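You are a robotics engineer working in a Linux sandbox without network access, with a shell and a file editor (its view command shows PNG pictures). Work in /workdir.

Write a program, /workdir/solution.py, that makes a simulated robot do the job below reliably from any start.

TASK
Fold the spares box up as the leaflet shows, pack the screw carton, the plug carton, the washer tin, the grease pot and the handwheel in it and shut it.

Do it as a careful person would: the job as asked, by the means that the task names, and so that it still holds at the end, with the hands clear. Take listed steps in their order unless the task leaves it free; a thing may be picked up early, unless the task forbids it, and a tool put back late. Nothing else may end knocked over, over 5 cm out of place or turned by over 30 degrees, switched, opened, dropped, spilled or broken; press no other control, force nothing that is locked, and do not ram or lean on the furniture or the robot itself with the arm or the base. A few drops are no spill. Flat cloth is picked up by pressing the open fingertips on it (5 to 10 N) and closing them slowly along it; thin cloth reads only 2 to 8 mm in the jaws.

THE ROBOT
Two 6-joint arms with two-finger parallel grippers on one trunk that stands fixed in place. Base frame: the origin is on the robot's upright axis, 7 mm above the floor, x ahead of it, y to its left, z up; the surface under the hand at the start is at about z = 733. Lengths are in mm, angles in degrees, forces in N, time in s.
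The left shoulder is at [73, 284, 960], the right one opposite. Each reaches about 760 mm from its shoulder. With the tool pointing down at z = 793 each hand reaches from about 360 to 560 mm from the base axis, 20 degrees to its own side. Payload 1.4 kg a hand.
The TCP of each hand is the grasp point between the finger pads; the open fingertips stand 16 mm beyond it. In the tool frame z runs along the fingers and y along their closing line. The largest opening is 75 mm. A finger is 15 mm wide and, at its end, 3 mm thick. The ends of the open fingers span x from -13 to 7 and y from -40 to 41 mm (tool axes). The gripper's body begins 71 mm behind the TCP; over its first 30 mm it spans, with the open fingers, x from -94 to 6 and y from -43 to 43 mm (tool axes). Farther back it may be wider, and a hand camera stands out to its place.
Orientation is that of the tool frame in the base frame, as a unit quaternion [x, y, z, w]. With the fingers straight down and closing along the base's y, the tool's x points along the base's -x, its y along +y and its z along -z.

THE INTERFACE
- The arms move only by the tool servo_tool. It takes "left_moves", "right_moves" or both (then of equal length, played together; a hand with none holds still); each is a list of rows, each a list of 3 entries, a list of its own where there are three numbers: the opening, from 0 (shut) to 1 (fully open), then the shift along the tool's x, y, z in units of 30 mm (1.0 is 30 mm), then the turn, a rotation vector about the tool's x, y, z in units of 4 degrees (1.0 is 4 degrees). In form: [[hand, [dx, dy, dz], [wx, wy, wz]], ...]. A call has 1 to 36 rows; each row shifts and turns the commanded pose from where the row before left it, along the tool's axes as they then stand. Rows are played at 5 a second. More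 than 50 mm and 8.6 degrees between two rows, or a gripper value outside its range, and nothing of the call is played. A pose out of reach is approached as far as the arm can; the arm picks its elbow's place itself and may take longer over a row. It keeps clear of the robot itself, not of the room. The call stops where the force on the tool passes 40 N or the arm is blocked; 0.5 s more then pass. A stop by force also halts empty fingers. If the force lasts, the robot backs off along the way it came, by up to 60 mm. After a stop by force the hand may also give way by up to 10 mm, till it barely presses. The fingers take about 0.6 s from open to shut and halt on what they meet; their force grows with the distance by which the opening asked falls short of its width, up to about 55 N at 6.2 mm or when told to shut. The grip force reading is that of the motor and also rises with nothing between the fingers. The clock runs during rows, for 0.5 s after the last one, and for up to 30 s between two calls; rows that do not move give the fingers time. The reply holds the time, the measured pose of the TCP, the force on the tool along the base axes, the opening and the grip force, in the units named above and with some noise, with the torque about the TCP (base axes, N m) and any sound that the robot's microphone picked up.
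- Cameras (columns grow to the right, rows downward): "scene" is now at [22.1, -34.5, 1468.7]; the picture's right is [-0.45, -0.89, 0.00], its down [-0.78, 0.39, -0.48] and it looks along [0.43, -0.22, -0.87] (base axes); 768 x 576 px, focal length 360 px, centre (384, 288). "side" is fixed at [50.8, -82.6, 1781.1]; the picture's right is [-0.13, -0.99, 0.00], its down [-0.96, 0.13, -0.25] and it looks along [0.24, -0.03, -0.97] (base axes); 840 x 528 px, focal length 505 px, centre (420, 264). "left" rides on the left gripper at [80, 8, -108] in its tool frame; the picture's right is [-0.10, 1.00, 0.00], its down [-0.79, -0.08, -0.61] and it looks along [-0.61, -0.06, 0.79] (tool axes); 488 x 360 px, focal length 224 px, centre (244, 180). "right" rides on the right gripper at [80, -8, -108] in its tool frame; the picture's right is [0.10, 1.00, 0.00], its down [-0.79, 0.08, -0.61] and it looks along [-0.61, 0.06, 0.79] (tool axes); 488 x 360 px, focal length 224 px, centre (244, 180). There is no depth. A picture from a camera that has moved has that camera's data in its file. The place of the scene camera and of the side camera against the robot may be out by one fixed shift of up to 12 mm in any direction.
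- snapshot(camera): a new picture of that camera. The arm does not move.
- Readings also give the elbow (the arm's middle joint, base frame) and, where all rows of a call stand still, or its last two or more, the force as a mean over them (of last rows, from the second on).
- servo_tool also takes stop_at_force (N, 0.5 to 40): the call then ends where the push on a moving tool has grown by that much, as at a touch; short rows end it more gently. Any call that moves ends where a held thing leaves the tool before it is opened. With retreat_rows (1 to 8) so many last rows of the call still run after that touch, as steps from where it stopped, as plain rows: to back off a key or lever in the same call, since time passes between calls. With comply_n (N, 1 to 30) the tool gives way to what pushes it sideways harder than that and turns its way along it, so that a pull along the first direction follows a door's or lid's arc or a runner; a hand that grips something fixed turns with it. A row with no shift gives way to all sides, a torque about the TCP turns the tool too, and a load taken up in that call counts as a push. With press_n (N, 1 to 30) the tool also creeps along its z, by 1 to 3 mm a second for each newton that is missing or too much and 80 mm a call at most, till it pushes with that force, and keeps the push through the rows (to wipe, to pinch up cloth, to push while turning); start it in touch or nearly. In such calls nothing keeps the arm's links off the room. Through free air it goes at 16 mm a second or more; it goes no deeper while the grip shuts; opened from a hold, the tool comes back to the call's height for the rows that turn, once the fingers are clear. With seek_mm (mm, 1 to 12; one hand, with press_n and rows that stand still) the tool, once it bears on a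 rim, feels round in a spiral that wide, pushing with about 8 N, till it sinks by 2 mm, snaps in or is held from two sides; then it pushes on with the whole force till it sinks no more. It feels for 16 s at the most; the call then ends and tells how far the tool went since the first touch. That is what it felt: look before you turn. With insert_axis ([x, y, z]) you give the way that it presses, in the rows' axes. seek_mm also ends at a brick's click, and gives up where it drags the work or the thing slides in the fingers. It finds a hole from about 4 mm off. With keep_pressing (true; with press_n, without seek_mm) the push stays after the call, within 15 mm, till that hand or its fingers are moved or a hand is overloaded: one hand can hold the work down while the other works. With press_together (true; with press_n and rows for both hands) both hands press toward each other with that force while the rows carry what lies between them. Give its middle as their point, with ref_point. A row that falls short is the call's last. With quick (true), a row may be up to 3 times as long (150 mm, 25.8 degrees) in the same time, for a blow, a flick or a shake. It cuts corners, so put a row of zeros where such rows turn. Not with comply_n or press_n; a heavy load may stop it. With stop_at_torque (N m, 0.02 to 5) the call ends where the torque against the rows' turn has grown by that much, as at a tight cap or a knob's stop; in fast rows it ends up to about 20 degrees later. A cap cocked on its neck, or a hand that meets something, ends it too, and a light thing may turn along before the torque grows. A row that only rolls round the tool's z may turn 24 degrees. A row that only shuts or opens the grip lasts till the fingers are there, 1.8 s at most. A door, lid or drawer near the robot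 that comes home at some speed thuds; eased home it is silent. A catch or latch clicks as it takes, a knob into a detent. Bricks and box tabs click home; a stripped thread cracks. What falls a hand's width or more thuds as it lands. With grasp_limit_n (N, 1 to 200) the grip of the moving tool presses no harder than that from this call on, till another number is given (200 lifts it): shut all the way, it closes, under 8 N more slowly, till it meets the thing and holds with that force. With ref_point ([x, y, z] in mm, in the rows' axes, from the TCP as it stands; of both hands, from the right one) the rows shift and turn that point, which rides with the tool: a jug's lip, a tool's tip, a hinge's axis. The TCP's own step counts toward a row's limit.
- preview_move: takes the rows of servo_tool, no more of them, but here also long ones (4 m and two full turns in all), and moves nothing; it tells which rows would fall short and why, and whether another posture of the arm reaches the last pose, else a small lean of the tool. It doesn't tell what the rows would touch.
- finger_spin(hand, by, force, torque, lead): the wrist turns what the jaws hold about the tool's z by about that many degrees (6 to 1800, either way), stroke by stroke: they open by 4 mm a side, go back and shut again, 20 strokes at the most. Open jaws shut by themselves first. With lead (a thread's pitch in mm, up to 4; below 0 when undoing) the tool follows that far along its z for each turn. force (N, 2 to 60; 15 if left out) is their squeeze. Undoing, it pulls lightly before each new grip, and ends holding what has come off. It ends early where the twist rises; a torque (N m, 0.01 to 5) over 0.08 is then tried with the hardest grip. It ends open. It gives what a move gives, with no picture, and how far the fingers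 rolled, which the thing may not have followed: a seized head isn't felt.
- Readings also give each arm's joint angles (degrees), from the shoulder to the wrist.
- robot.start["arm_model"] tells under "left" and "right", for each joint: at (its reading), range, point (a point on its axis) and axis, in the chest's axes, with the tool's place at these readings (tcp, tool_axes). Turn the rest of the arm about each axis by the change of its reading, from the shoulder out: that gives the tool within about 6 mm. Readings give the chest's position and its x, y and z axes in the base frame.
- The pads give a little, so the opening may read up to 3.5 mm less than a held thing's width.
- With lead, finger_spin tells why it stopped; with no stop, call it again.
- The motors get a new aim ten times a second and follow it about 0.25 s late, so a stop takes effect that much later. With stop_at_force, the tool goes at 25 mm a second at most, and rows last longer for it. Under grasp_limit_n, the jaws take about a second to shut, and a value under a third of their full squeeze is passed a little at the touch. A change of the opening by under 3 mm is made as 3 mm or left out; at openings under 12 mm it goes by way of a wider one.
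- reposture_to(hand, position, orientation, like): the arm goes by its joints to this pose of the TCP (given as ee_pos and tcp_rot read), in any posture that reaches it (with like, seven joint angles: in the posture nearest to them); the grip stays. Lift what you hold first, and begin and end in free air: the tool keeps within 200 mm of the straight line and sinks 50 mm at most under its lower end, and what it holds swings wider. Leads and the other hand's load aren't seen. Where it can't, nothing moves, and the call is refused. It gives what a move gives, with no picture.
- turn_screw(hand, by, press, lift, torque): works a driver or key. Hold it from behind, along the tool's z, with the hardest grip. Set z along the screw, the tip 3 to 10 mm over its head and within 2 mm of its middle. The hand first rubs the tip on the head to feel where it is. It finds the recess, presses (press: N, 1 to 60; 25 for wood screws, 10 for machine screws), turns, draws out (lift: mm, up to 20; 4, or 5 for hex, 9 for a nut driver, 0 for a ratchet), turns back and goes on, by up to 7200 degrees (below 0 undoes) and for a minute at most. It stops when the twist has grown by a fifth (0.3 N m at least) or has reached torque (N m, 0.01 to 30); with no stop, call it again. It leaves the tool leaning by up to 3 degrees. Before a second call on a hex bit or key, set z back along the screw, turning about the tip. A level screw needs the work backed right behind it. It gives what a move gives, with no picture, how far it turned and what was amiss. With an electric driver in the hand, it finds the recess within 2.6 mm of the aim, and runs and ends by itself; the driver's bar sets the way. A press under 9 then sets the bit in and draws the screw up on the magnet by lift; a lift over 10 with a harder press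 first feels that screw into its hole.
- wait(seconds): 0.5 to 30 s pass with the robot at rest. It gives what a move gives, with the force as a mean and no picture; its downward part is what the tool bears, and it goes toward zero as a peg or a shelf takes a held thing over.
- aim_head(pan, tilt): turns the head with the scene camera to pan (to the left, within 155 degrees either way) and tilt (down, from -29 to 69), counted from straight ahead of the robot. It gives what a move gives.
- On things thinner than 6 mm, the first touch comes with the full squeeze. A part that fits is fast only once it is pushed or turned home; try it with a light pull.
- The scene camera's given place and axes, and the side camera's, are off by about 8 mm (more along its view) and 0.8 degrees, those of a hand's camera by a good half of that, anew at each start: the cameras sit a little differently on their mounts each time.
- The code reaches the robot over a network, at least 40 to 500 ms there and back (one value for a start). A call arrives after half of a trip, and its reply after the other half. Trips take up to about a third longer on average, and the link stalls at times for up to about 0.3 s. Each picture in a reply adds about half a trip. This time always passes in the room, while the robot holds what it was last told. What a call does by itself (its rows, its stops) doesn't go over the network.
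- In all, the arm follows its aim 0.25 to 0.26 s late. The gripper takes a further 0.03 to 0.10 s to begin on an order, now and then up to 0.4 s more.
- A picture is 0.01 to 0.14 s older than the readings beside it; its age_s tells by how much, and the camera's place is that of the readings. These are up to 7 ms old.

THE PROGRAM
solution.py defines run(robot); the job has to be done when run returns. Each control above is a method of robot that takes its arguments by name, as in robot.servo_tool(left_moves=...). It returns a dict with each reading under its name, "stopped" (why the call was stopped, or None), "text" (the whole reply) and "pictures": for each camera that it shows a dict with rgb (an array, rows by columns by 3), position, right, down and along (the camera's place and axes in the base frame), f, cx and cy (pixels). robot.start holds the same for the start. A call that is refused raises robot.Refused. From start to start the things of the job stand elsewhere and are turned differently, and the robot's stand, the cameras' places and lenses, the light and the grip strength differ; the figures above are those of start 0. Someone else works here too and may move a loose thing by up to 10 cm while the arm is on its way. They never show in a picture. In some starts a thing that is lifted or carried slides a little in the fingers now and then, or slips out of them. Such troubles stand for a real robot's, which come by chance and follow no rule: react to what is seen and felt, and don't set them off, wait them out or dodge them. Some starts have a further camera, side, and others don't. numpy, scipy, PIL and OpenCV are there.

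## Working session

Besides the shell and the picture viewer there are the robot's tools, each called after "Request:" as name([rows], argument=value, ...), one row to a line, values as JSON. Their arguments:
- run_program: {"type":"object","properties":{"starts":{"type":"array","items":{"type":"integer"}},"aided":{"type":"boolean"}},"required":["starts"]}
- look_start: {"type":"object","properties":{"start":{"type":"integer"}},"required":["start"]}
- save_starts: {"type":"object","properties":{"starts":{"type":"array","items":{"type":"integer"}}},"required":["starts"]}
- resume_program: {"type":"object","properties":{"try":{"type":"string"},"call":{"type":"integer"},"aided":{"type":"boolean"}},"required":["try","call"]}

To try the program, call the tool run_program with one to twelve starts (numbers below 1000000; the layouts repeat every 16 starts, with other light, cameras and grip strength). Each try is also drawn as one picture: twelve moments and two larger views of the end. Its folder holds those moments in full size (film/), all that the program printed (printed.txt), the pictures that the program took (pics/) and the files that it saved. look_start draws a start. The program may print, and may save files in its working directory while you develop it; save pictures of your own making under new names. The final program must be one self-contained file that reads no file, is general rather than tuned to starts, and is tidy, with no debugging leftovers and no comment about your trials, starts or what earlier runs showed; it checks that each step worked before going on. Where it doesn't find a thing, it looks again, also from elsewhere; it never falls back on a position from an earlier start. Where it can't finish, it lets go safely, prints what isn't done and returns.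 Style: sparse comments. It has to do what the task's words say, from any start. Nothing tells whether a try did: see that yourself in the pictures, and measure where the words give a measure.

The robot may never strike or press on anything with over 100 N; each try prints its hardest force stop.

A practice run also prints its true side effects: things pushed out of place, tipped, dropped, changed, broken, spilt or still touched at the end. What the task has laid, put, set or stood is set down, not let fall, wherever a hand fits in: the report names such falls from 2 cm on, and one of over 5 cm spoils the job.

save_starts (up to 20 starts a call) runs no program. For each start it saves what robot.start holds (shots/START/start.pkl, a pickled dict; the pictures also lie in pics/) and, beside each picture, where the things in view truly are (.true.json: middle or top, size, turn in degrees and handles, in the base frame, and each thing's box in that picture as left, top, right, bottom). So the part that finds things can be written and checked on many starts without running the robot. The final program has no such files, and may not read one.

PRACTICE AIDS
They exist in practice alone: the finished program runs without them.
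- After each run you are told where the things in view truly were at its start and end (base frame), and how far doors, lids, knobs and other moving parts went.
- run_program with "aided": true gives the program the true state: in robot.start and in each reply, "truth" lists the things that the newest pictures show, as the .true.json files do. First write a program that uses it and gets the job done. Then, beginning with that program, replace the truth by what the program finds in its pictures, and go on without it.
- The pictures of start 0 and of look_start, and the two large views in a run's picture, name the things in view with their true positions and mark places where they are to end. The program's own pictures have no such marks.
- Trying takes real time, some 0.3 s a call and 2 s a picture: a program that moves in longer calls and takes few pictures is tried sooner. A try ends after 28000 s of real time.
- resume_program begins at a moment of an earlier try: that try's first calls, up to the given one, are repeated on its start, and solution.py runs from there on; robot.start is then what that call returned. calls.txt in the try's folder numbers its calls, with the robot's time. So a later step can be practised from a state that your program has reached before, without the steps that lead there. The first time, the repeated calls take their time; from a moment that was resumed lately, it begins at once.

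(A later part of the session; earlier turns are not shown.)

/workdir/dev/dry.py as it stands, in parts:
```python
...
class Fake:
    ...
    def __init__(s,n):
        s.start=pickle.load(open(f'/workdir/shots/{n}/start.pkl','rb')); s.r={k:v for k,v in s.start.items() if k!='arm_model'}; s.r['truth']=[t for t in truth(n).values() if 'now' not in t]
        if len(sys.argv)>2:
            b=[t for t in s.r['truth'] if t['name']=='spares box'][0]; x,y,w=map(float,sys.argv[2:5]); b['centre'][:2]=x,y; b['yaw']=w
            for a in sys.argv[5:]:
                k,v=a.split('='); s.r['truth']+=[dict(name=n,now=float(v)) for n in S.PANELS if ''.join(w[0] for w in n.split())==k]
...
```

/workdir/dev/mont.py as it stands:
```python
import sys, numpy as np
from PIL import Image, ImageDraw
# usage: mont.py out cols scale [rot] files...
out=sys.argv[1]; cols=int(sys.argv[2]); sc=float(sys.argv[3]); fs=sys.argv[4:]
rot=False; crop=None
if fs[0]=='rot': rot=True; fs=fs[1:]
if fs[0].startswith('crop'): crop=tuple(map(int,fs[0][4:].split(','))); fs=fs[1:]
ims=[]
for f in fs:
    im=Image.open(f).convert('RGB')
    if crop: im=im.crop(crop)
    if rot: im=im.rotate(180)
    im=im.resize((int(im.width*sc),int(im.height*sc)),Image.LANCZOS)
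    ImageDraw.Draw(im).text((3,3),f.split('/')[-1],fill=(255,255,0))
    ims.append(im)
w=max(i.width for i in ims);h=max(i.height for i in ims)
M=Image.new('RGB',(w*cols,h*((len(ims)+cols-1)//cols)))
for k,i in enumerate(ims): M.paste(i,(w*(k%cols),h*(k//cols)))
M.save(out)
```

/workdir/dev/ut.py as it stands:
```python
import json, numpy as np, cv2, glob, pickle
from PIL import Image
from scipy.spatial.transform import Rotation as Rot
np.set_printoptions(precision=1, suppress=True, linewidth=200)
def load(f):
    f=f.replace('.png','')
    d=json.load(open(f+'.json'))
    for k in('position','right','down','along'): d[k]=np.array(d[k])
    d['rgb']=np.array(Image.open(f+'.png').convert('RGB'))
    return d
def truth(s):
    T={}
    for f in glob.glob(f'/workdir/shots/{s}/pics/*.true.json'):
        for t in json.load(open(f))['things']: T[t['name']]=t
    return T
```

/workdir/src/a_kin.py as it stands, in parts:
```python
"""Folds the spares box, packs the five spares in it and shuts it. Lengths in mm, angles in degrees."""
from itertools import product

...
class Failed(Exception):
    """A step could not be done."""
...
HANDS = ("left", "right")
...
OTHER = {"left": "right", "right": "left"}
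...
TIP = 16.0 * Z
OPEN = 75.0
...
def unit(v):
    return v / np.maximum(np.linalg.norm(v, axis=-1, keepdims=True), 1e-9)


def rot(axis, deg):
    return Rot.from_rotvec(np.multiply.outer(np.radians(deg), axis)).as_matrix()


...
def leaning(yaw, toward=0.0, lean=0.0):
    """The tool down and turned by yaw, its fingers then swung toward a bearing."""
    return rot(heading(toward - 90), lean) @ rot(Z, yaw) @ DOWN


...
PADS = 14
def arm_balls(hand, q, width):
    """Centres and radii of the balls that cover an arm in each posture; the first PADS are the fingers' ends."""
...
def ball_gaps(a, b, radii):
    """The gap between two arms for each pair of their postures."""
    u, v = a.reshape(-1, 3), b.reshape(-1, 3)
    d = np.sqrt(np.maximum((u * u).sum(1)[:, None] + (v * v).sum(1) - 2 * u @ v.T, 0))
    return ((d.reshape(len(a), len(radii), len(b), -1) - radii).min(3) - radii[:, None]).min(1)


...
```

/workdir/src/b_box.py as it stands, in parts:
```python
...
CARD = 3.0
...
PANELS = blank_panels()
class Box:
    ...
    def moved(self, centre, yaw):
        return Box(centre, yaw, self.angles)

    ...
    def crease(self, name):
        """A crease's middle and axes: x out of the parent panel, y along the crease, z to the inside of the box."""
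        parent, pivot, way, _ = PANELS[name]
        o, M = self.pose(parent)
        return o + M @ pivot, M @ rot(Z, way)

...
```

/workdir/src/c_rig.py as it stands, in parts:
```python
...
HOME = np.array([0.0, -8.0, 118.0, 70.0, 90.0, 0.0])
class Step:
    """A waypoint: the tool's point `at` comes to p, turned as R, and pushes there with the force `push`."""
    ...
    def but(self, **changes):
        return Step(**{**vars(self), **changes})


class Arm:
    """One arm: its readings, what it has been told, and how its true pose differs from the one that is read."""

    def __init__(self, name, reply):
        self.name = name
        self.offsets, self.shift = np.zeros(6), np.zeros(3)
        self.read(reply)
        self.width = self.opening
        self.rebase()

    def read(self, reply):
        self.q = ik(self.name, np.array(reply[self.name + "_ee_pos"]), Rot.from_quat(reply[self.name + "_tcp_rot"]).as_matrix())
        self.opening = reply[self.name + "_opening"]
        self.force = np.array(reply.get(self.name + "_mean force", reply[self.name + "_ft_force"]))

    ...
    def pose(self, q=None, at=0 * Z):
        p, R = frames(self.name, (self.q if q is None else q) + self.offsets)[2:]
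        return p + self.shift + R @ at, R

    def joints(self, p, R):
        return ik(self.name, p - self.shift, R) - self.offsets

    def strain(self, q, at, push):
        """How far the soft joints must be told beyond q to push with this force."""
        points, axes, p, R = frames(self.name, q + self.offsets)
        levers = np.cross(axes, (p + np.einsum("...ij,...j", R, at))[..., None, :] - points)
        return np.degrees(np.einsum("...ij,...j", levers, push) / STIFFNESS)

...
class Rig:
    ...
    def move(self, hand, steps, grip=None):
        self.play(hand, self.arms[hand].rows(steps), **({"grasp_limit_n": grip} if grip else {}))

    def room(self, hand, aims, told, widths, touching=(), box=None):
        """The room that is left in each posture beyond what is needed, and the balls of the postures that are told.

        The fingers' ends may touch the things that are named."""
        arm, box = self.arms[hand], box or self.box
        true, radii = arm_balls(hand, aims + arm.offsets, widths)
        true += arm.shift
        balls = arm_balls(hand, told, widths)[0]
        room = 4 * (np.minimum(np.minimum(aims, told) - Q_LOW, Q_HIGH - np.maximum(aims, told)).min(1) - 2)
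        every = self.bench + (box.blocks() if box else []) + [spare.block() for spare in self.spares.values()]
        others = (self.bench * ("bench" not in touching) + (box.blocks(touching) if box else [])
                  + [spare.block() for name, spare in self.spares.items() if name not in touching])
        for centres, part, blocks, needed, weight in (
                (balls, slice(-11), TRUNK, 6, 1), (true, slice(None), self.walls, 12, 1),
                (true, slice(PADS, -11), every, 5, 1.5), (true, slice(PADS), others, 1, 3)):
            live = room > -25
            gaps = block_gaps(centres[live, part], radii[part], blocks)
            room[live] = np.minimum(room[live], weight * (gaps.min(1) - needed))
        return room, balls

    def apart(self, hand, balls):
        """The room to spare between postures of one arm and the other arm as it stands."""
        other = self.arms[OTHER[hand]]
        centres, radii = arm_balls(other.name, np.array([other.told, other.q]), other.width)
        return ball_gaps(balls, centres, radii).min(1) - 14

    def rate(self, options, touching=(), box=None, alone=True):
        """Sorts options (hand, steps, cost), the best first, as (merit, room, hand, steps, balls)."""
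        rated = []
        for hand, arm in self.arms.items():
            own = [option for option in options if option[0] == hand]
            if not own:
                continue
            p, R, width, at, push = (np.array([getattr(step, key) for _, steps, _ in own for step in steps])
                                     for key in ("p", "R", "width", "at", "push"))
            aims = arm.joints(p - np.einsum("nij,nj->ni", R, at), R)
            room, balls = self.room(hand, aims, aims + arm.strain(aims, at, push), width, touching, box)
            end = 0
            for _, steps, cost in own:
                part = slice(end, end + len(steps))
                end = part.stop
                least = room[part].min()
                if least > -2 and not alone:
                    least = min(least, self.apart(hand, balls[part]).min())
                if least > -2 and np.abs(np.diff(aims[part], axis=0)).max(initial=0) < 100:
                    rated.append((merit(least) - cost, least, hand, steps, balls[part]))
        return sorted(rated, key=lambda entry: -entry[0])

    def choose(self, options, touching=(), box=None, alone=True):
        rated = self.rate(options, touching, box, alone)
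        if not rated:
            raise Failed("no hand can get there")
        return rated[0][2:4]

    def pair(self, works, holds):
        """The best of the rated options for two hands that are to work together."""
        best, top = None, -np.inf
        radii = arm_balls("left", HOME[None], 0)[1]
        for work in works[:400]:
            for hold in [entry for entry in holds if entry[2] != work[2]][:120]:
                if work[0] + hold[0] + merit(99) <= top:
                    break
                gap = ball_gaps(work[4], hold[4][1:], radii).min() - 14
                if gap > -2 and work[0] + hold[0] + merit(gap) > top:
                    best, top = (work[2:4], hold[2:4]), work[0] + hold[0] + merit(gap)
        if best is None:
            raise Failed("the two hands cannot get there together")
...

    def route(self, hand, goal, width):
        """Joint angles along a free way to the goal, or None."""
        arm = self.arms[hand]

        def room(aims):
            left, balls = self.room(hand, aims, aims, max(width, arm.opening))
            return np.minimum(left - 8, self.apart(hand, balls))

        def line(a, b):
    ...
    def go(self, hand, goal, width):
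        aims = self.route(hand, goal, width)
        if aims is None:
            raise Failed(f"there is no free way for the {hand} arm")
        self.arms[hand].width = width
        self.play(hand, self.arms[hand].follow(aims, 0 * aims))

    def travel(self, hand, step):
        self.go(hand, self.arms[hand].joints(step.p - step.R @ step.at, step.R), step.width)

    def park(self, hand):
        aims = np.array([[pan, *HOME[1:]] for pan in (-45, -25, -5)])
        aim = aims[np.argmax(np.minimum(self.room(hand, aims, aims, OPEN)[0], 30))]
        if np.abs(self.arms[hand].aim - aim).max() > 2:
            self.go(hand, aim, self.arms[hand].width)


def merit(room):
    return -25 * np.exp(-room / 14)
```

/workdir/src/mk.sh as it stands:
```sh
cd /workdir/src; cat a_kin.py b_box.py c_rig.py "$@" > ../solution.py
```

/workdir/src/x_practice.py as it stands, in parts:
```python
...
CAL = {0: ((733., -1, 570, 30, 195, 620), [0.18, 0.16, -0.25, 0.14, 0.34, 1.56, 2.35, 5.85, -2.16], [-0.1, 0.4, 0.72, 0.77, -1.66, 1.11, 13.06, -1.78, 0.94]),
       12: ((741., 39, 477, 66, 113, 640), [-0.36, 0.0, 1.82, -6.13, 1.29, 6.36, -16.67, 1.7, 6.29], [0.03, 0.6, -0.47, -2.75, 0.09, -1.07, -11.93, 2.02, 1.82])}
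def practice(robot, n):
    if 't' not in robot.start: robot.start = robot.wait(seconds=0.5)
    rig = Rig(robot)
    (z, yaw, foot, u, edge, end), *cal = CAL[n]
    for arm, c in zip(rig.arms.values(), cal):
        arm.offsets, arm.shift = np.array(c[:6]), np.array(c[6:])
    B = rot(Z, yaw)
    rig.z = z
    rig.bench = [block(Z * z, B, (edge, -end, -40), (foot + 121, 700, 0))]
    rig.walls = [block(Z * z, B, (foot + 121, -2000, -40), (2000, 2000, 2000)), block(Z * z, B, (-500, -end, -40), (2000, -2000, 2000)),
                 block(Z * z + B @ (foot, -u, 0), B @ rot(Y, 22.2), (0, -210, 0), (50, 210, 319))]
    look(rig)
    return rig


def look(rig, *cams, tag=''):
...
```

```bash
cd /workdir/src; python3 - <<'E'
s=open('c_rig.py').read()
s=s.replace('''class Arm:
''','''class Option:
    """One way for a hand to do something, given by its key steps."""

    def __init__(self, hand, steps, cost=0.0, way=None):
        self.hand, self.steps, self.cost, self.way = hand, steps, cost, way
        self.merit, self.balls = -np.inf, None


class Arm:
''',1)
i=s.index('    def rate('); j=s.index('    def route(')
s=s[:i]+'''    def rate(self, options, touching=(), box=None, alone=True):
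        """The options that can be carried out, the best first."""
        for hand, arm in self.arms.items():
            own = [option for option in options if option.hand == hand]
            if not own:
                continue
            p, R, width, at, push = (np.array([getattr(step, key) for option in own for step in option.steps])
                                     for key in ("p", "R", "width", "at", "push"))
            aims = arm.joints(p - np.einsum("nij,nj->ni", R, at), R)
            room, balls = self.room(hand, aims, aims + arm.strain(aims, at, push), width, touching, box)
            end = 0
            for option in own:
                part = slice(end, end + len(option.steps))
                end = part.stop
                least = room[part].min()
                if least > -2 and not alone:
                    least = min(least, self.apart(hand, balls[part]).min())
                if least > -2 and np.abs(np.diff(aims[part], axis=0)).max(initial=0) < 100:
                    option.merit, option.balls = merit(least) - option.cost, balls[part]
        return sorted((option for option in options if option.balls is not None), key=lambda option: -option.merit)

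    def choose(self, options, touching=(), box=None, alone=True):
        rated = self.rate(options, touching, box, alone)
        if not rated:
            raise Failed("no hand can get there")
        return rated[0]

    def pair(self, works, holds):
        """The best of the rated options for two hands that are to work together, and their merit."""
        best, top = None, -np.inf
        radii = arm_balls("left", HOME[None], 0)[1]
        for work in works[:60]:
            for hold in [option for option in holds if option.hand != work.hand][:300]:
                if work.merit + hold.merit + merit(99) <= top:
                    break
                gap = ball_gaps(work.balls, hold.balls[1:], radii).min() - 14
                if gap > -2 and work.merit + hold.merit + merit(gap) > top:
                    best, top = (work, hold), work.merit + hold.merit + merit(gap)
        if best is None:
            raise Failed("the two hands cannot get there together")
        return *best, top

'''+s[j:]
s=s.replace('''    def room(self''','''    def urge(self, hand, step, way, most=5.0):
        """Adds to a step's push till the soft arm has come as far along this way as it should."""
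        arm = self.arms[hand]
        for _ in range(3):
            short = (step.p - arm.pose(at=step.at)[0]) @ way
            if short < 1.5:
                break
            give = np.array([arm.pose(arm.aim + arm.strain(arm.aim, step.at, axis), step.at)[0] - step.p for axis in (X, Y, Z)])
            more = np.linalg.solve(give, way * short)
            step = step.but(push=step.push + more * min(1, most / np.linalg.norm(more)))
            self.move(hand, [step])
        return step

    def room(self''',1)
open('c_rig.py','w').write(s)
E
cat > e_job.py <<'E'


# ---------------------------------------------------------------- folding

ALL_CARD = ("bench", *PANELS)
ATTITUDES = [(leaning(yaw, toward, lean), lean) for lean in (0, 17, 34)
             for toward in range(0, 360 if lean else 1, 45) for yaw in range(0, 360, 45)]


def lowest(R, width=0.0):
    """The point of the fingertips that touches a level surface first."""
    return TIP - np.clip(10 * R[2], -1, 1) * (5, 2 + width / 2, 0)


def holds(rig, box, spots, force):
    options = []
    for hand, spot, (R, lean) in product(HANDS, spots, ATTITUDES):
        down = Step(box.at(*spot, CARD), R, 0, lowest(R), speed=30)
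        options.append(Option(hand, [down.but(p=down.p - 70 * R[:, 2]), down, down.but(push=force)], lean / 8))
    return rig.rate(options, ("bench", "base", "back wall", "lid"), box)


@contextmanager
def holding(rig, work, hold):
    rig.park(work.hand)
    rig.travel(hold.hand, hold.steps[0])
    rig.move(hold.hand, hold.steps[1:])
    rig.travel(work.hand, work.steps[0])
    yield
    rig.park(work.hand)
    rig.move(hold.hand, hold.steps[::-1])


class Hinge:
    """Steps for an open hand that reaches across a crease. A positive roll turns it the way the card folds."""

    def __init__(self, box, name, way):
        self.origin, self.axes = box.crease(name)
        self.along, self.flip, self.pitch = way

    def out(self, angle):
        return self.axes @ rot(Y, -angle)[:, 0]

    def point(self, angle, radius):
        return self.origin + self.axes[:, 1] * self.along + self.out(angle) * radius - self.out(angle + 90) * CARD / 2

    def step(self, p, roll, width, finger=1, depth=0.0, **more):
        """The pad of the outer (1) or the inner (-1) finger at p, so far from its end."""
        R = self.axes @ rot(Y, -roll) @ rot(X, self.pitch) @ leaning(90 * self.flip)
        up = R.T @ self.out(roll + 90)
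        across = finger * np.sign(R[:, 1] @ self.axes[:, 0]) * width / 2
        return Step(p, R, width, TIP + (-5 * np.clip(10 * up[0], -1, 1), across, 0) + depth * up, **more)


def sweep_steps(hinge, span, start, end, moment):
    """The outer finger comes down beside a panel's edge, leans on it and takes it round its crease."""
    height = span * np.sin(np.radians(start))
    depth = min(height, 17.0)
    force = moment / span
    lean = 1.75 * force if depth < 7 else force * np.cos(np.radians(start))
    edge = hinge.step(hinge.point(start, span), -8, 55, depth=depth, speed=30)
    beside = edge.but(p=edge.p + 9 * hinge.out(0))
    steps = [beside.but(p=beside.p + (depth + 25) * Z), beside]
    if depth < 7:
        steps += [beside.but(push=-5 * Z, hold=1), edge.but(push=-max(lean, 7) * hinge.out(0) - 3 * Z, hold=3)]
        end = min(end, 48)
    else:
        steps += [edge.but(push=-lean * hinge.out(0), hold=2)]
    for angle in np.linspace(start, end, 2 + int((end - start) / 9))[1:]:
        roll, width = np.interp(angle, (start, start + 60), (-8, 4)), np.interp(angle, (40, 90), (55, 32))
        push = force * min(0.2 + (angle - start) / (15 + start / 2), 1) * hinge.out(angle + 90)
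        if angle < 90 + roll:
            push -= hinge.out(angle) * (lean if depth < 7 else max(lean * np.cos(np.radians(angle)), 0.4 * force))
            steps.append(hinge.step(hinge.point(angle, span), roll, width, depth=depth, push=push))
        else:
            steps.append(hinge.step(hinge.point(angle, span - depth), roll, width, push=push * span / (span - depth) - 0.3 * force * hinge.out(angle)))
    return steps


def plan_sweep(rig, box, name, span, end, moment, alongs, spots):
    options = []
    for way in product(alongs, (1, -1), range(-30, 31, 10)):
        hinge = Hinge(box, name, way)
        steps = sweep_steps(hinge, span, 0, end, moment)[:4] + sweep_steps(hinge, span, 25, end, moment)[:2:-4][::-1]
        options += [Option(hand, steps, abs(way[2]) / 6 + abs(way[0]) / 40, way) for hand in HANDS]
    return rig.pair(rig.rate(options, ALL_CARD, box), holds(rig, box, spots, 4 * box.crease(name)[1][:, 0] - 23 * Z))


def turn_up(rig, name, span, goal, alongs, spots):
    moment = 280
    work, hold, _ = plan_sweep(rig, rig.box, name, span, 165, moment, alongs, spots)
    print(name, work.hand, work.way, round(_), end=': ')
    with holding(rig, work, hold):
        end = 13 + goal / 0.62
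        for _ in range(5):
            hinge = Hinge(rig.box, name, work.way)
            steps = sweep_steps(hinge, span, max(rig.box.angles[name], 0), end, moment)
            rig.move(work.hand, steps)
            brief(rig, work.hand, name, '')
            last = steps[-1]
            if last.width < 40:
                last = rig.urge(work.hand, last, hinge.out(end + 90))
                brief(rig, work.hand, name, f'urged {end:.0f}')
            rig.move(work.hand, [last.but(push=0 * Z), last.but(p=np.r_[last.p[:2], rig.box.centre[2] + 75] + 25 * hinge.out(0), push=0 * Z)])
            rest = angle(rig, name)
            print('rest', rest, end=' || ')
            if rest > goal - 4:
                break
            if last.width < 40:
                end = min(end + (goal - rest), 176)
    look(rig)


def ear_steps(box, name, R, start, end):
    origin, axes = box.crease(name)
    origin = origin + axes[:, 1] * np.sign(axes[2, 1]) * 12
    steps = []
    for angle in np.linspace(start - 15, end, 2 + int((end - start) / 15)):
        out, _, ahead = (axes @ rot(Y, -angle)).T
        steps.append(Step(origin + 35 * out - 10 * ahead, R, 0, np.array([-3.0, 0, 6]), ahead * np.clip((angle - start) / 10, 0, 2)))
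    over = [step.but(p=np.r_[step.p[:2], box.centre[2] + 85], push=0 * Z) for step in (steps[0], steps[-1])]
    return [over[0], *steps, over[1]]


def turn_in(rig, name, end=138):
    box = rig.box
    options = []
    for R, lean in ATTITUDES:
        steps = ear_steps(box, name, R, 0, end)
        options += [Option(hand, [steps[k] for k in (0, 1, 4, 7, -2)], lean / 8, R) for hand in HANDS]
    work, hold, _ = rig.pair(rig.rate(options, (name,)), holds(rig, box, list(product((-50, 50), (-50, 40))), -12 * Z))
    print(name, work.hand, work.way[:, 2] * 10, round(_), end=': ')
    with holding(rig, work, hold):
        steps = ear_steps(box, name, work.way, box.angles[name], end)
        rig.move(work.hand, steps[:-1])
        brief(rig, work.hand, name, '')
        rig.urge(work.hand, steps[-2], unit(steps[-2].push), 2)
        brief(rig, work.hand, name, 'urged')
        rig.move(work.hand, [steps[-3].but(push=0 * Z), steps[-4].but(push=0 * Z), steps[-4].but(p=steps[-4].p + 45 * Z, push=0 * Z)])
    look(rig)


def drag(rig, centre, yaw):
    box, goal = rig.box, rig.box.moved(centre, yaw)
    options = []
    for hand, x, y, turn, pitch in product(HANDS, (-40, 20), (-40, 40), range(0, 360, 30), (-20, 0, 20)):
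        a, b = (Step(each.at(x, y, CARD), each.axes @ leaning(turn) @ rot(Y, pitch), OPEN, TIP - 5 * np.sign(pitch) * X, speed=30) for each in (box, goal))
        pull = 4.5 * unit(b.p - a.p) - 9 * Z
        options.append(Option(hand, [a.but(p=a.p + 70 * Z), a, a.but(push=-9 * Z), a.but(push=pull), b.but(push=pull), b.but(push=-9 * Z), b, b.but(p=b.p + 70 * Z)], abs(pitch) / 5))
    best = rig.choose(options, ALL_CARD)
    rig.park(OTHER[best.hand])
    rig.travel(best.hand, best.steps[0])
    rig.move(best.hand, best.steps[1:])
    rig.box = goal
E
sed -i 's/^from itertools import product/from contextlib import contextmanager\nfrom itertools import product/' a_kin.py
cat > x_lib.py <<'E'


def angle(rig, name):
    tilt=None; a=None
    if 'r' in vars(rig.robot): rig.box.angles[name]=a=86; return a
    for c in ('left','right','scene'):
        for t in rig.robot.snapshot(camera=c)['truth']:
            if t['name']=='spares box': tilt=t['tilt']; rig.box=rig.box.moved([*t['centre'][:2], rig.z], t['yaw'])
            if 'now' in t: rig.box.angles[t['name'][11:]]=t['now']
            if t['name'].endswith(name): a=t['now']
        if a is not None: break
    if tilt: print('tilt',tilt,end=' ')
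    return a or 0


def brief(rig,h,name,tag):
    th=angle(rig,name); o,A=rig.box.crease(name); a=rig.arms[h]
    print(tag,th,((A@rot(Y,-th)).T@-a.force)[::2],end=' | '); return th
E
cat > x5.py <<'E'


def main(robot):
    rig = practice(robot, 12)
    drag(rig,rig.box.at(-5,-55,0),40); look(rig)
    for name in ('left side','right side'):
        turn_up(rig,name,49,87,(-60,-30,0,30,60),list(product((-50,0,50),(-55,0,55))))
    for name in ('left front ear','right front ear','right back ear','left back ear'):
        turn_in(rig,name)
E
sh mk.sh e_job.py x_practice.py x_lib.py x5.py; cd ../dev; python3 dry.py 12 2>&1 | tail -12 | cut -c1-200
```

```text
left side right (60, 1, -10) -5:  86 [0.2 0.6] | rest 86 || right side left (60, -1, -10) -21:  86 [0.2 0.9] | rest 86 || left front ear right [  0.   0. -10.] -5:  86 [ 0.7 -1. ] | urged 86 [ 0.7 -1.
```

```bash
cd /workdir/dev; sed -i 's/^S.say=/S.brief=S.say=/' dry.py; python3 dry.py 12 2>&1 | tail -12 | cut -c1-700
```

```text
left side right (60, 1, -10) -5: rest 86 || right side left (60, -1, -10) -21: rest 86 || left front ear right [  0.   0. -10.] -5: right front ear right [ 2.1  2.1 -9.6] -12: right back ear left [ 2.1 -2.1 -9.6] -5: left back ear left [-2.1 -2.1 -9.6] -11: dry ok 4
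```

Request:
run_program(starts=[12], aided=true)

```text
start 12: the program ran to its end; ended at 138 s after 59 calls; force stops 0; side effects: none; picture: runs/028_start12/film.png
truly, at the start (base frame, mm): spares box middle [340.0, 34.0, 742.0], turned 44.0 degrees; screw carton middle [490.0, -228.0, 752.0], turned -105.0 degrees; spares box inside top [339.0, 35.0, 744.0], turned 44.0 degrees; plug carton middle [673.0, -34.0, 752.0], turned -43.0 degrees; washer tin middle [559.0, -162.0, 751.0], turned 178.0 degrees; grease pot middle [594.0, -225.0, 753.0], turned -139.0 degrees; handwheel middle [603.0, 69.0, 753.0], turned 52.0 degrees; spares box back wall middle [259.0, 117.0, 742.0], turned to -0.0 degrees (shut 90.0, open 0.0); spares box left front ear middle [332.0, -138.0, 742.0], turned to -0.0 degrees (shut 90.0, open 0.0); spares box right side middle [430.0, 122.0, 742.0], turned to 0.0 degrees (shut 90.0, open 0.0); spares box right back ear middle [349.0, 205.0, 742.0], turned to 0.0 degrees (shut 90.0, open 0.0); leaflet middle [459.0, 287.0, 888.0], turned -51.0 degrees; spares box left side middle [250.0, -54.0, 742.0], turned to 0.0 degrees (shut 90.0, open 0.0); spares box left back ear middle [169.0, 29.0, 742.0], turned to 0.0 degrees (shut 90.0, open 0.0); spares box front wall middle [421.0, -49.0, 742.0], turned to -0.0 degrees (shut 90.0, open 0.0); spares box lid middle [181.0, 196.0, 742.0], turned to 0.0 degrees (shut 90.0, open 0.0)
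truly, at the end (base frame, mm): spares box middle [363.0, -1.0, 742.0], turned 52.0 degrees; screw carton middle [490.0, -228.0, 752.0], turned -105.0 degrees; spares box inside top [362.0, 0.0, 744.0], turned 52.0 degrees; plug carton middle [673.0, -34.0, 752.0], turned -43.0 degrees; washer tin middle [559.0, -162.0, 751.0], turned 178.0 degrees; grease pot middle [594.0, -225.0, 753.0], turned -139.0 degrees; handwheel middle [603.0, 69.0, 753.0], turned 52.0 degrees; spares box front wall middle [455.0, -73.0, 742.0], turned to 0.0 degrees (shut 90.0, open 0.0); spares box left side middle [286.0, -100.0, 742.0], turned to 0.0 degrees (shut 90.0, open 0.0); spares box left front ear middle [378.0, -173.0, 742.0], turned to 0.0 degrees (shut 90.0, open 0.0); spares box wall top middle [477.0, -90.0, 742.0], turned to -0.0 degrees (shut 90.0, open 0.0); spares box inner wall middle [499.0, -107.0, 742.0], turned to -0.0 degrees (shut 90.0, open 0.0); spares box right side middle [427.0, 81.0, 767.0], turned to 84.0 degrees (shut 90.0, open 0.0); spares box right front ear middle [523.0, 14.0, 766.0], turned to -11.6 degrees (shut 90.0, open 0.0); spares box back wall middle [272.0, 71.0, 742.0], turned to 0.0 degrees (shut 90.0, open 0.0); spares box left back ear middle [195.0, -29.0, 742.0], turned to 0.1 degrees (shut 90.0, open 0.0)
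truly, parts that move: spares box back wall turns from 90 (shut) to 0 (open) degrees: -0 at the start, -0 to -0 on the way, 0 at the end; spares box left front ear turns from 90 (shut) to 0 (open) degrees: -0 at the start, -0 to -0 on the way, 0 at the end; spares box right side turns from 90 (shut) to 0 (open) degrees: 0 at the start, 0 to 147.3 on the way, 84 at the end; spares box right back ear turns from 90 (shut) to 0 (open) degrees: 0 at the start, -29 to 0 on the way, -11.6 at the end; spares box left side turns from 90 (shut) to 0 (open) degrees: 0 at the start, 0 to 0.7 on the way, 0 at the end; spares box left back ear turns from 90 (shut) to 0 (open) degrees: 0 at the start, 0 to 0.1 on the way, 0.1 at the end; spares box front wall turns from 90 (shut) to 0 (open) degrees: -0 at the start, -0 to 0.1 on the way, 0 at the end; spares box lid turns from 90 (shut) to 0 (open) degrees: 0 at the start, 0 to 0 on the way, -0 at the end
LOOK  ([340.0, 34.0, 742.0], 44.0, 0) 
LOOK  ([368.0, 3.0, 742.0], 44.0, 0) 
left side right (60, 1, 0) -5:  0 [-1.3  0.1] | rest 0 ||  0 [-2.2  0.6] | rest 0 ||  0 [-2.8  0. ] | rest 0 ||  0.7 [-2.1 -0.3] | rest 0.7 ||  0 [-1.9 -0.2] | rest 0 || LOOK  ([373.0, 2.0, 742.0], 47.0, 0) 
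right side left (60, -1, -30) -16:  1.1 [-0.1 -0.1] | rest 1.1 ||  47.4 [-12.    5.9] | rest 20.5 ||  140.1 [-8.1 12.5] | urged 153 147.3 [-10.5  18.5] | rest 84.0 || LOOK  ([363.0, -1.0, 742.0], 52.0, 0) rfe=-12 rs=84

ERR Failed('the two hands cannot get there together') ['main:706', 'turn_in:612', 'pair:417']
```

```bash
cd /workdir/runs/028_start12; ls pics | grep png | tr '\n' ' '; python3 ../../dev/mont.py /workdir/v/a.png 3 0.9 $(ls pics/*right.png | sed -n '2,4p') $(ls pics/*left.png | tail -3)
```

```text
000_left.png 000_right.png 000_scene.png 000_side.png 001_scene.png 002_side.png 009_scene.png 010_side.png 018_left.png 020_left.png 023_left.png 025_left.png 028_left.png 030_left.png 033_left.png 035_left.png 038_left.png 040_left.png 044_scene.png 045_side.png 054_left.png 056_left.png 059_left.png 061_left.png 064_left.png 068_left.png 071_left.png 075_scene.png 076_side.png 
```

View /workdir/v/a.png

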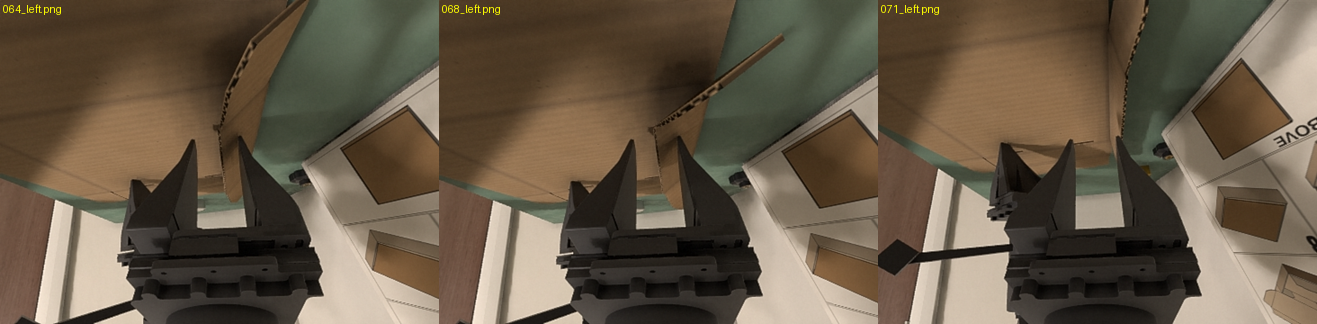

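```bash
cd /workdir/dev; cat vis0.py t6.py t8.py; cat ../shots/12/pics/000_left.json; cat ../shots/12/pics/000_scene.json; ls ../runs/004_start0 ../runs/004_start0/pics | head -20
```

```text
import numpy as np, cv2
from scipy.spatial.transform import Rotation as Rot
from scipy.optimize import least_squares
from scipy.ndimage import map_coordinates
HALF=[(0,-192),(38,-192),(40,-195),(70,-195),(72,-192),(96,-192),(97,-146),(139,-146),(149,-128),(149,-89),(150.5,-88),(150.5,88),(149,89),(149,126),(139,144.5),(104,144.5),(97,147),(110,156),(122,168),(131,181),(138,194),(138,297),(97,311),(96,317),(91,319),(80,359),(0,359)]
def outline(half=HALF,step=5.):
    P=np.array(list(half)+[(-x,y) for x,y in half[-2:0:-1]],float)
    pts=[];nr=[];ids=[]
    for i in range(len(P)):
        a,b=P[i],P[(i+1)%len(P)];L=np.linalg.norm(b-a)
        if L<10: continue
        d=(b-a)/L
        for t in np.linspace(3,L-3,max(2,int(L/step))):
            pts.append(np.r_[a+d*t,0]);nr.append([d[1],-d[0],0]);ids.append(min(i,len(P)-1-i))
    return np.array(pts),np.array(nr),np.array(ids)
def camR(p): 
    M=np.array([p['right'],p['down'],p['along']],float).T
    u,_,v=np.linalg.svd(M);return u@v
def proj(p,C,R,X):
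    Y=(X-C)@R
    z=np.maximum(Y[...,2],1e-3)
    return np.stack([Y[...,0]/z*p['f']+p['cx']-.5,Y[...,1]/z*p['f']+p['cy']-.5],-1)
def fit(p,C,R,model,ranges=(25,14,8,4,3)):
    """camera pose in the box frame (z=0 on the card's top)"""
    X0,N,ids=model
    im=cv2.GaussianBlur(p['rgb'].astype('f4'),(0,0),.8)
    F=np.log((im[...,0]+4)/(im[...,1]+4))
    H,W=F.shape
    for rg in ranges:
        X=X0.copy(); X[:,2]=np.where(((C-X0)*N).sum(1)>0,-3,0)
        u=proj(p,C,R,X); tg=proj(p,C,R,X+np.cross([0,0,1],N))-u; tg/=np.linalg.norm(tg,axis=1)[:,None]+1e-9
        n=np.c_[-tg[:,1],tg[:,0]]; n*=np.sign(((proj(p,C,R,X+N)-u)*n).sum(1))[:,None]
        s=np.arange(-rg-3,rg+3.01,.5)
        Q=u[:,None]+n[:,None]*s[None,:,None]
        v=map_coordinates(F,[Q[...,1],Q[...,0]],order=1,cval=0)
        a=v[:,:-12];b=v[:,12:]; g=(v[:,4:-8]-v[:,8:-4])*((a>.12)&(b<-.08))
        k=g.argmax(1);r=np.arange(len(k));ok=(g[r,k]>.1)&(k>0)&(k<g.shape[1]-1)
        g0=v[:,4:-8]-v[:,8:-4];k=np.clip(k,1,g.shape[1]-2)
        l,c,m=g0[r,k-1],g0[r,k],g0[r,k+1]
        off=s[k+6]+.5*np.clip(.5*(l-m)/(l-2*c+m-1e-9),-1,1)
        T=u+n*off[:,None]
        def res(x): return ((proj(p,C+x[:3],Rot.from_rotvec(x[3:]/300).as_matrix()@R,X[ok])-T[ok])*n[ok]).sum(1)
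        o=least_squares(lambda x:np.r_[res(x),x*.03],np.zeros(6),loss='cauchy',f_scale=rg/5)
        e=np.full(len(X),np.nan); e[ok]=res(o.x)
        C=C+o.x[:3];R=Rot.from_rotvec(o.x[3:]/300).as_matrix()@R
    sc=((proj(p,C,R,X+N)-proj(p,C,R,X))*n).sum(1)
    fit.last=(X[ok],T[ok],n[ok],np.nonzero(ok)[0])
    return C,R,e,sc
from ut import *; from vis0 import *
from lib0 import *
MOUNT={'left':([79.67,8.08,-108.09],[-0.4974,-0.5472,1.6015]),'right':([80.65,-8.3,-107.3],[-0.5342,-0.4841,1.4144])}
def poly(g,gap):
    t0,t1,z1,t2,z2,bx,by,x2=g
    return np.array([(x2,gap+t2,z2),(6,gap+t1,z1),(6,gap+t0,16),(6,gap,16),(bx,gap,16),(-40,gap+by,-34)])
FR=[np.linspace(.15,.9,12),np.linspace(.1,.85,8),np.linspace(.3,.7,4),np.linspace(.3,.8,3),np.linspace(.05,.9,12)]
def pts(g,gap=37.5):
    P=poly(g,gap);X=[];D=[]
    for s in(1,-1):
        for i,fr in enumerate(FR if gap>5 else FR[:3]):
            a,b=P[i]*[1,s,1],P[i+1]*[1,s,1]
            for t in fr: X.append(a+(b-a)*t);D.append((b-a)/np.linalg.norm(b-a)*s)
    return np.array(X),np.array(D)
def cam(h,x): return np.array(MOUNT[h][0])+x[:3],Rot.from_rotvec(np.radians(x[3:])).as_matrix()@Rot.from_rotvec(MOUNT[h][1]).as_matrix()
def match(p,h,x,g,rg,gap=37.5):
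    X,D=pts(g,gap);C,R=cam(h,x);u=proj(p,C,R,X);t=proj(p,C,R,X+D*.1)-u;t/=np.linalg.norm(t,axis=1)[:,None];n=np.c_[-t[:,1],t[:,0]]
    s=np.arange(-rg,rg+.01,.25);Q=u[:,None]+n[:,None]*s[None,:,None]
    G=sum(map_coordinates(p['G'][k],[Q[...,1],Q[...,0]],order=3 if rg<3 else 1)*n[:,k:k+1] for k in(0,1))
    return u+n*s[G.argmax(1)][:,None],n
def prep(p):
    F=cv2.GaussianBlur(p['rgb'].astype('f4')[...,:2].max(2),(0,0),.8)
    p['G']=[cv2.Sobel(F,-1,1,0)/8,cv2.Sobel(F,-1,0,1)/8]
def coarse(p,h,g):
    X,D=pts(g);C,R=cam(h,np.zeros(6));u=proj(p,C,R,X);t=proj(p,C,R,X+D*.1)-u;t/=np.linalg.norm(t,axis=1)[:,None];n=np.c_[-t[:,1],t[:,0]]
    O=np.stack(np.meshgrid(*[np.arange(-16,16.1,1.)]*3),-1).reshape(-1,3)
    U=np.rint(proj(p,C,R,X[None]-O[:,None])).astype(int); a=np.clip(U[...,1],0,359);b=np.clip(U[...,0],0,487)
    S=np.tanh((p['G'][0][a,b]*n[:,0]+p['G'][1][a,b]*n[:,1])/4).mean(1)
    return np.r_[O[S.argmax()],0,0,0],S.max()
g=np.array([2.5,6,-9,21,-48,-5,2,6.])
E=[]
out=pickle.load(open('cal_fit.pkl','rb'))
for s in range(16):
    d=pickle.load(open(f'../shots/{s}/start.pkl','rb'))
    for h in HANDS:
        p=d['pictures'][h];p2=None
        if s in out:
            p['rgb']=np.mean([d['p']['rgb'] for d in out[s] if d['h']==h and d['g']==1],0)
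            p2=dict(p,rgb=np.mean([d['p']['rgb'] for d in out[s] if d['h']==h and d['g']==0],0));prep(p2)
        prep(p);x,sc=coarse(p,h,g);E.append([s,h,p,x,sc,p2])
for it,rg in enumerate((6,4,2.5,2)):
    Ms=[match(p,h,x,g,rg) for s,h,p,x,sc,_ in E]
    def one(g,x,i):
        return ((proj(E[i][2],*cam(E[i][1],x),pts(g)[0])-Ms[i][0])*Ms[i][1]).sum(1)
    def res(v):
        X=pts(v[:8])[0]
        return np.concatenate([np.r_[((proj(E[i][2],*cam(E[i][1],x),X)-Ms[i][0])*Ms[i][1]).sum(1),x/[15,15,15,1.2,1.2,1.2]] for i,x in enumerate(v[8:].reshape(-1,6))]+[(v[:8]-g)*[.1,.1,.1,.1,10,.3,.1,.3]])
    o=least_squares(res,np.concatenate([g]+[e[3] for e in E]),loss='soft_l1',f_scale=.4,max_nfev=8)
    g=o.x[:8];print(g.round(2).tolist())
    for e,x in zip(E,o.x[8:].reshape(-1,6)): e[3]=x
for i,e in enumerate(E):
    print(e[0],e[1],e[3],'%.2f %.2f'%(e[4],np.median(abs(one(g,e[3],i)))))
    if e[5]:
        T,n=match(e[5],e[1],e[3],g,2.9,0.);print(((T-proj(e[2],*cam(e[1],e[3]),pts(g,0.)[0]))*n).sum(1)[::3])
print(np.mean([e[3] for e in E],0),np.std([e[3] for e in E],0))
exec(open('t4.py').read().split('for s,D in')[0])
s=0;D=out[0]
T,log=pickle.load(open(f'../runs/004_start{s}/cal.pkl','rb'))
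b=T['spares box']; Rb=rz(b['yaw']); c=np.array(b['centre'])+[0,0,1.8]
MOUNT={'left':([79.67,8.08,-108.09],[-0.4974,-0.5472,1.6015]),'right':([80.65,-8.3,-107.3],[-0.5342,-0.4841,1.4144])}
FM={'left':[-1.5,1.3,.8],'right':[-6.6,1.8,4.5]}
for h in HANDS:
    E=[d for d in D if d['h']==h and d['n']>70 and np.linalg.norm(d['C']-d['p']['position'])<45]
    for d in E:
        fit(d['p'],Rb.T@(d['C']-c),Rb.T@d['R'],M,(3,)); d['m']=fit.last
    def cam(x,d):
        p,R=fk(h,d['q']+x[:6]); p=p+x[6:9]
        Rc=R@Rot.from_rotvec(np.radians(x[9:12])).as_matrix()@Rot.from_rotvec(MOUNT[h][1]).as_matrix(); C=p+R@(np.add(MOUNT[h][0],FM[h]))
        B=rz(-4.4); return B.T@(C-c),B.T@Rc
    o=least_squares(lambda x:np.r_[np.concatenate([((proj(d['p'],*cam(x,d),d['m'][0])-d['m'][1])*d['m'][2]).sum(1) for d in E]),x/4],np.zeros(12),loss='soft_l1',f_scale=.5)
    print(h,o.x.round(2).tolist(),np.median(abs(o.fun)))
    for s in(0,12):
      L=np.array([(d['q']-d['q1'])*np.sign(d['q1']-d['q0']) for d in out[s] if d['h']==h]);B=np.array([(d['q']-d['q1']) for d in out[s] if d['h']==h])
      print(np.median(L,0).round(2).tolist(),L.std(0).round(2).tolist(),B.mean(0).round(2).tolist())
{"position": [239.9, 102.3, 1061.6], "right": [0.0961, 0.9953, 0.0141], "down": [0.7913, -0.085, 0.6055], "along": [0.6039, -0.047, -0.7956], "f": 223.6, "cx": 244.0, "cy": 180.0, "age_s": 0.037}{"position": [26.5, 0.8, 1465.5], "right": [0.0115, -0.9999, 0.0], "down": [-0.8954, -0.0103, -0.4451], "along": [0.4451, 0.0051, -0.8955], "f": 298.2, "cx": 384.0, "cy": 288.0, "age_s": 0.046}../runs/004_start0:
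cal.pkl
calls.txt
film
film.png
pics
printed.txt
solution.py

../runs/004_start0/pics:
000_left.json
000_left.png
000_right.json
000_right.png
000_scene.json
000_scene.png
000_side.json
000_side.png
002_right.json
002_right.png
```

```bash
cd /workdir/src; python3 - <<'E'
s=open('c_rig.py').read()
s=s.replace("self.offsets, self.shift = np.zeros(6), np.zeros(3)","self.offsets, self.shift, self.doubt = np.zeros(6), np.zeros(3), 30.0")
s=s.replace("(true, slice(None), self.walls, 12, 1)","(true, slice(None), self.walls, 12 + arm.doubt, 1)")
s=s.replace("every, 5, 1.5), (true, slice(PADS), others, 1, 3)","every, 5 + arm.doubt, 1.5), (true, slice(PADS), others, 1 + arm.doubt, 3)")
open('c_rig.py','w').write(s)
s=open('x_practice.py').read()
s=s.replace('''    (z, yaw, foot, u, edge, end), *cal = CAL[n]
    for arm, c in zip(rig.arms.values(), cal):
        arm.offsets, arm.shift = np.array(c[:6]), np.array(c[6:])
''','''    if n is None:
        for h in HANDS: rig.go(h,HOME-(10,0,0,0,0,0),OPEN)
        robot.aim_head(pan=-5,tilt=62)
        T={t['name']:t for t in robot.start['truth']+robot.snapshot(camera='scene')['truth']}; l=T['leaflet']; yaw=l['yaw']+90; v,u,_=rot(Z,yaw).T@l['centre']
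        z,foot,u,edge,end,cal=T['spares box']['foot_top_z'][0],v-60,-u,v-430,600,[]; rig.T=T
    else: (z, yaw, foot, u, edge, end), *cal = CAL[n]
    for arm, c in zip(rig.arms.values(), cal):
        arm.offsets, arm.shift, arm.doubt = np.array(c[:6]), np.array(c[6:]), 0
''')
open('x_practice.py','w').write(s)
E
cat > x6.py <<'E'


def main(robot):
    import pickle
    rig = practice(robot, None); rng=np.random.default_rng(0); L=[]; b=rig.box
    for h in HANDS: rig.park(h)
    L.append(dict(h='scene',p=robot.snapshot(camera='scene')['pictures']['scene']))
    for h in HANDS:
        O=[]
        for i in range(400):
            R=leaning(rng.uniform(0,360),rng.uniform(0,360),rng.uniform(0,38))
            aim=b.at(*[(-100,-140),(100,-140),(110,130),(0,-100)][i%4],0); view=R@(-.5,0,.87)
            if view[2]>-.6: continue
            p=aim-view*rng.uniform(220,330)-R@(80,0,-108)
            if p[2]>rig.z+80: O.append(Option(h,[Step(p,R,OPEN,0*Z)]))
        rig.rate(O,alone=False); O=[o for o in O if o.merit>-10][:22]; a=rig.arms[h]
        while O:
            o=min(O,key=lambda o:np.abs(a.joints(o.steps[0].p,o.steps[0].R)-a.aim).max()); O.remove(o)
            try: rig.travel(h,o.steps[0])
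            except Failed as e: print(str(e)[-70:]); continue
            q1=a.q; a.read(robot.wait(seconds=.5))
            L.append(dict(h=h,q=a.q,q1=q1,aim=a.aim,told=a.told,lead=a.lead,w=a.opening,p=robot.snapshot(camera=h)['pictures'][h]))
        rig.park(h)
    pickle.dump((rig.T,L),open('cal.pkl','wb')); print(len(L))
E
sh mk.sh x_practice.py x6.py; cd ../dev; for n in 3 5 12; do python3 dry.py $n 2>&1 | tail -3 | cut -c1-300; done
```

```text
ERR KeyError('truth') ['main:535', 'practice:494']
dry ok 0

ERR KeyError('truth') ['main:535', 'practice:494']
dry ok 0

ERR KeyError('truth') ['main:535', 'practice:494']
dry ok 0
```

```bash
cd /workdir/dev; sed -i "s/^        if len(sys.argv)>2:/        s.start['truth']=s.r['truth']\n&/" dry.py; for n in 3 5 12; do python3 dry.py $n 2>&1 | tail -3 | cut -c1-300; done; rm -f cal.pkl; python3 -c "
from ut import *
print([n for n in range(16) if 'leaflet' not in truth(n)])"
```

```text
ERR KeyError('leaflet') ['main:535', 'practice:494']
dry ok 0
43
dry ok 1
45
dry ok 1
[0, 2, 3, 4, 6, 14, 15]
```

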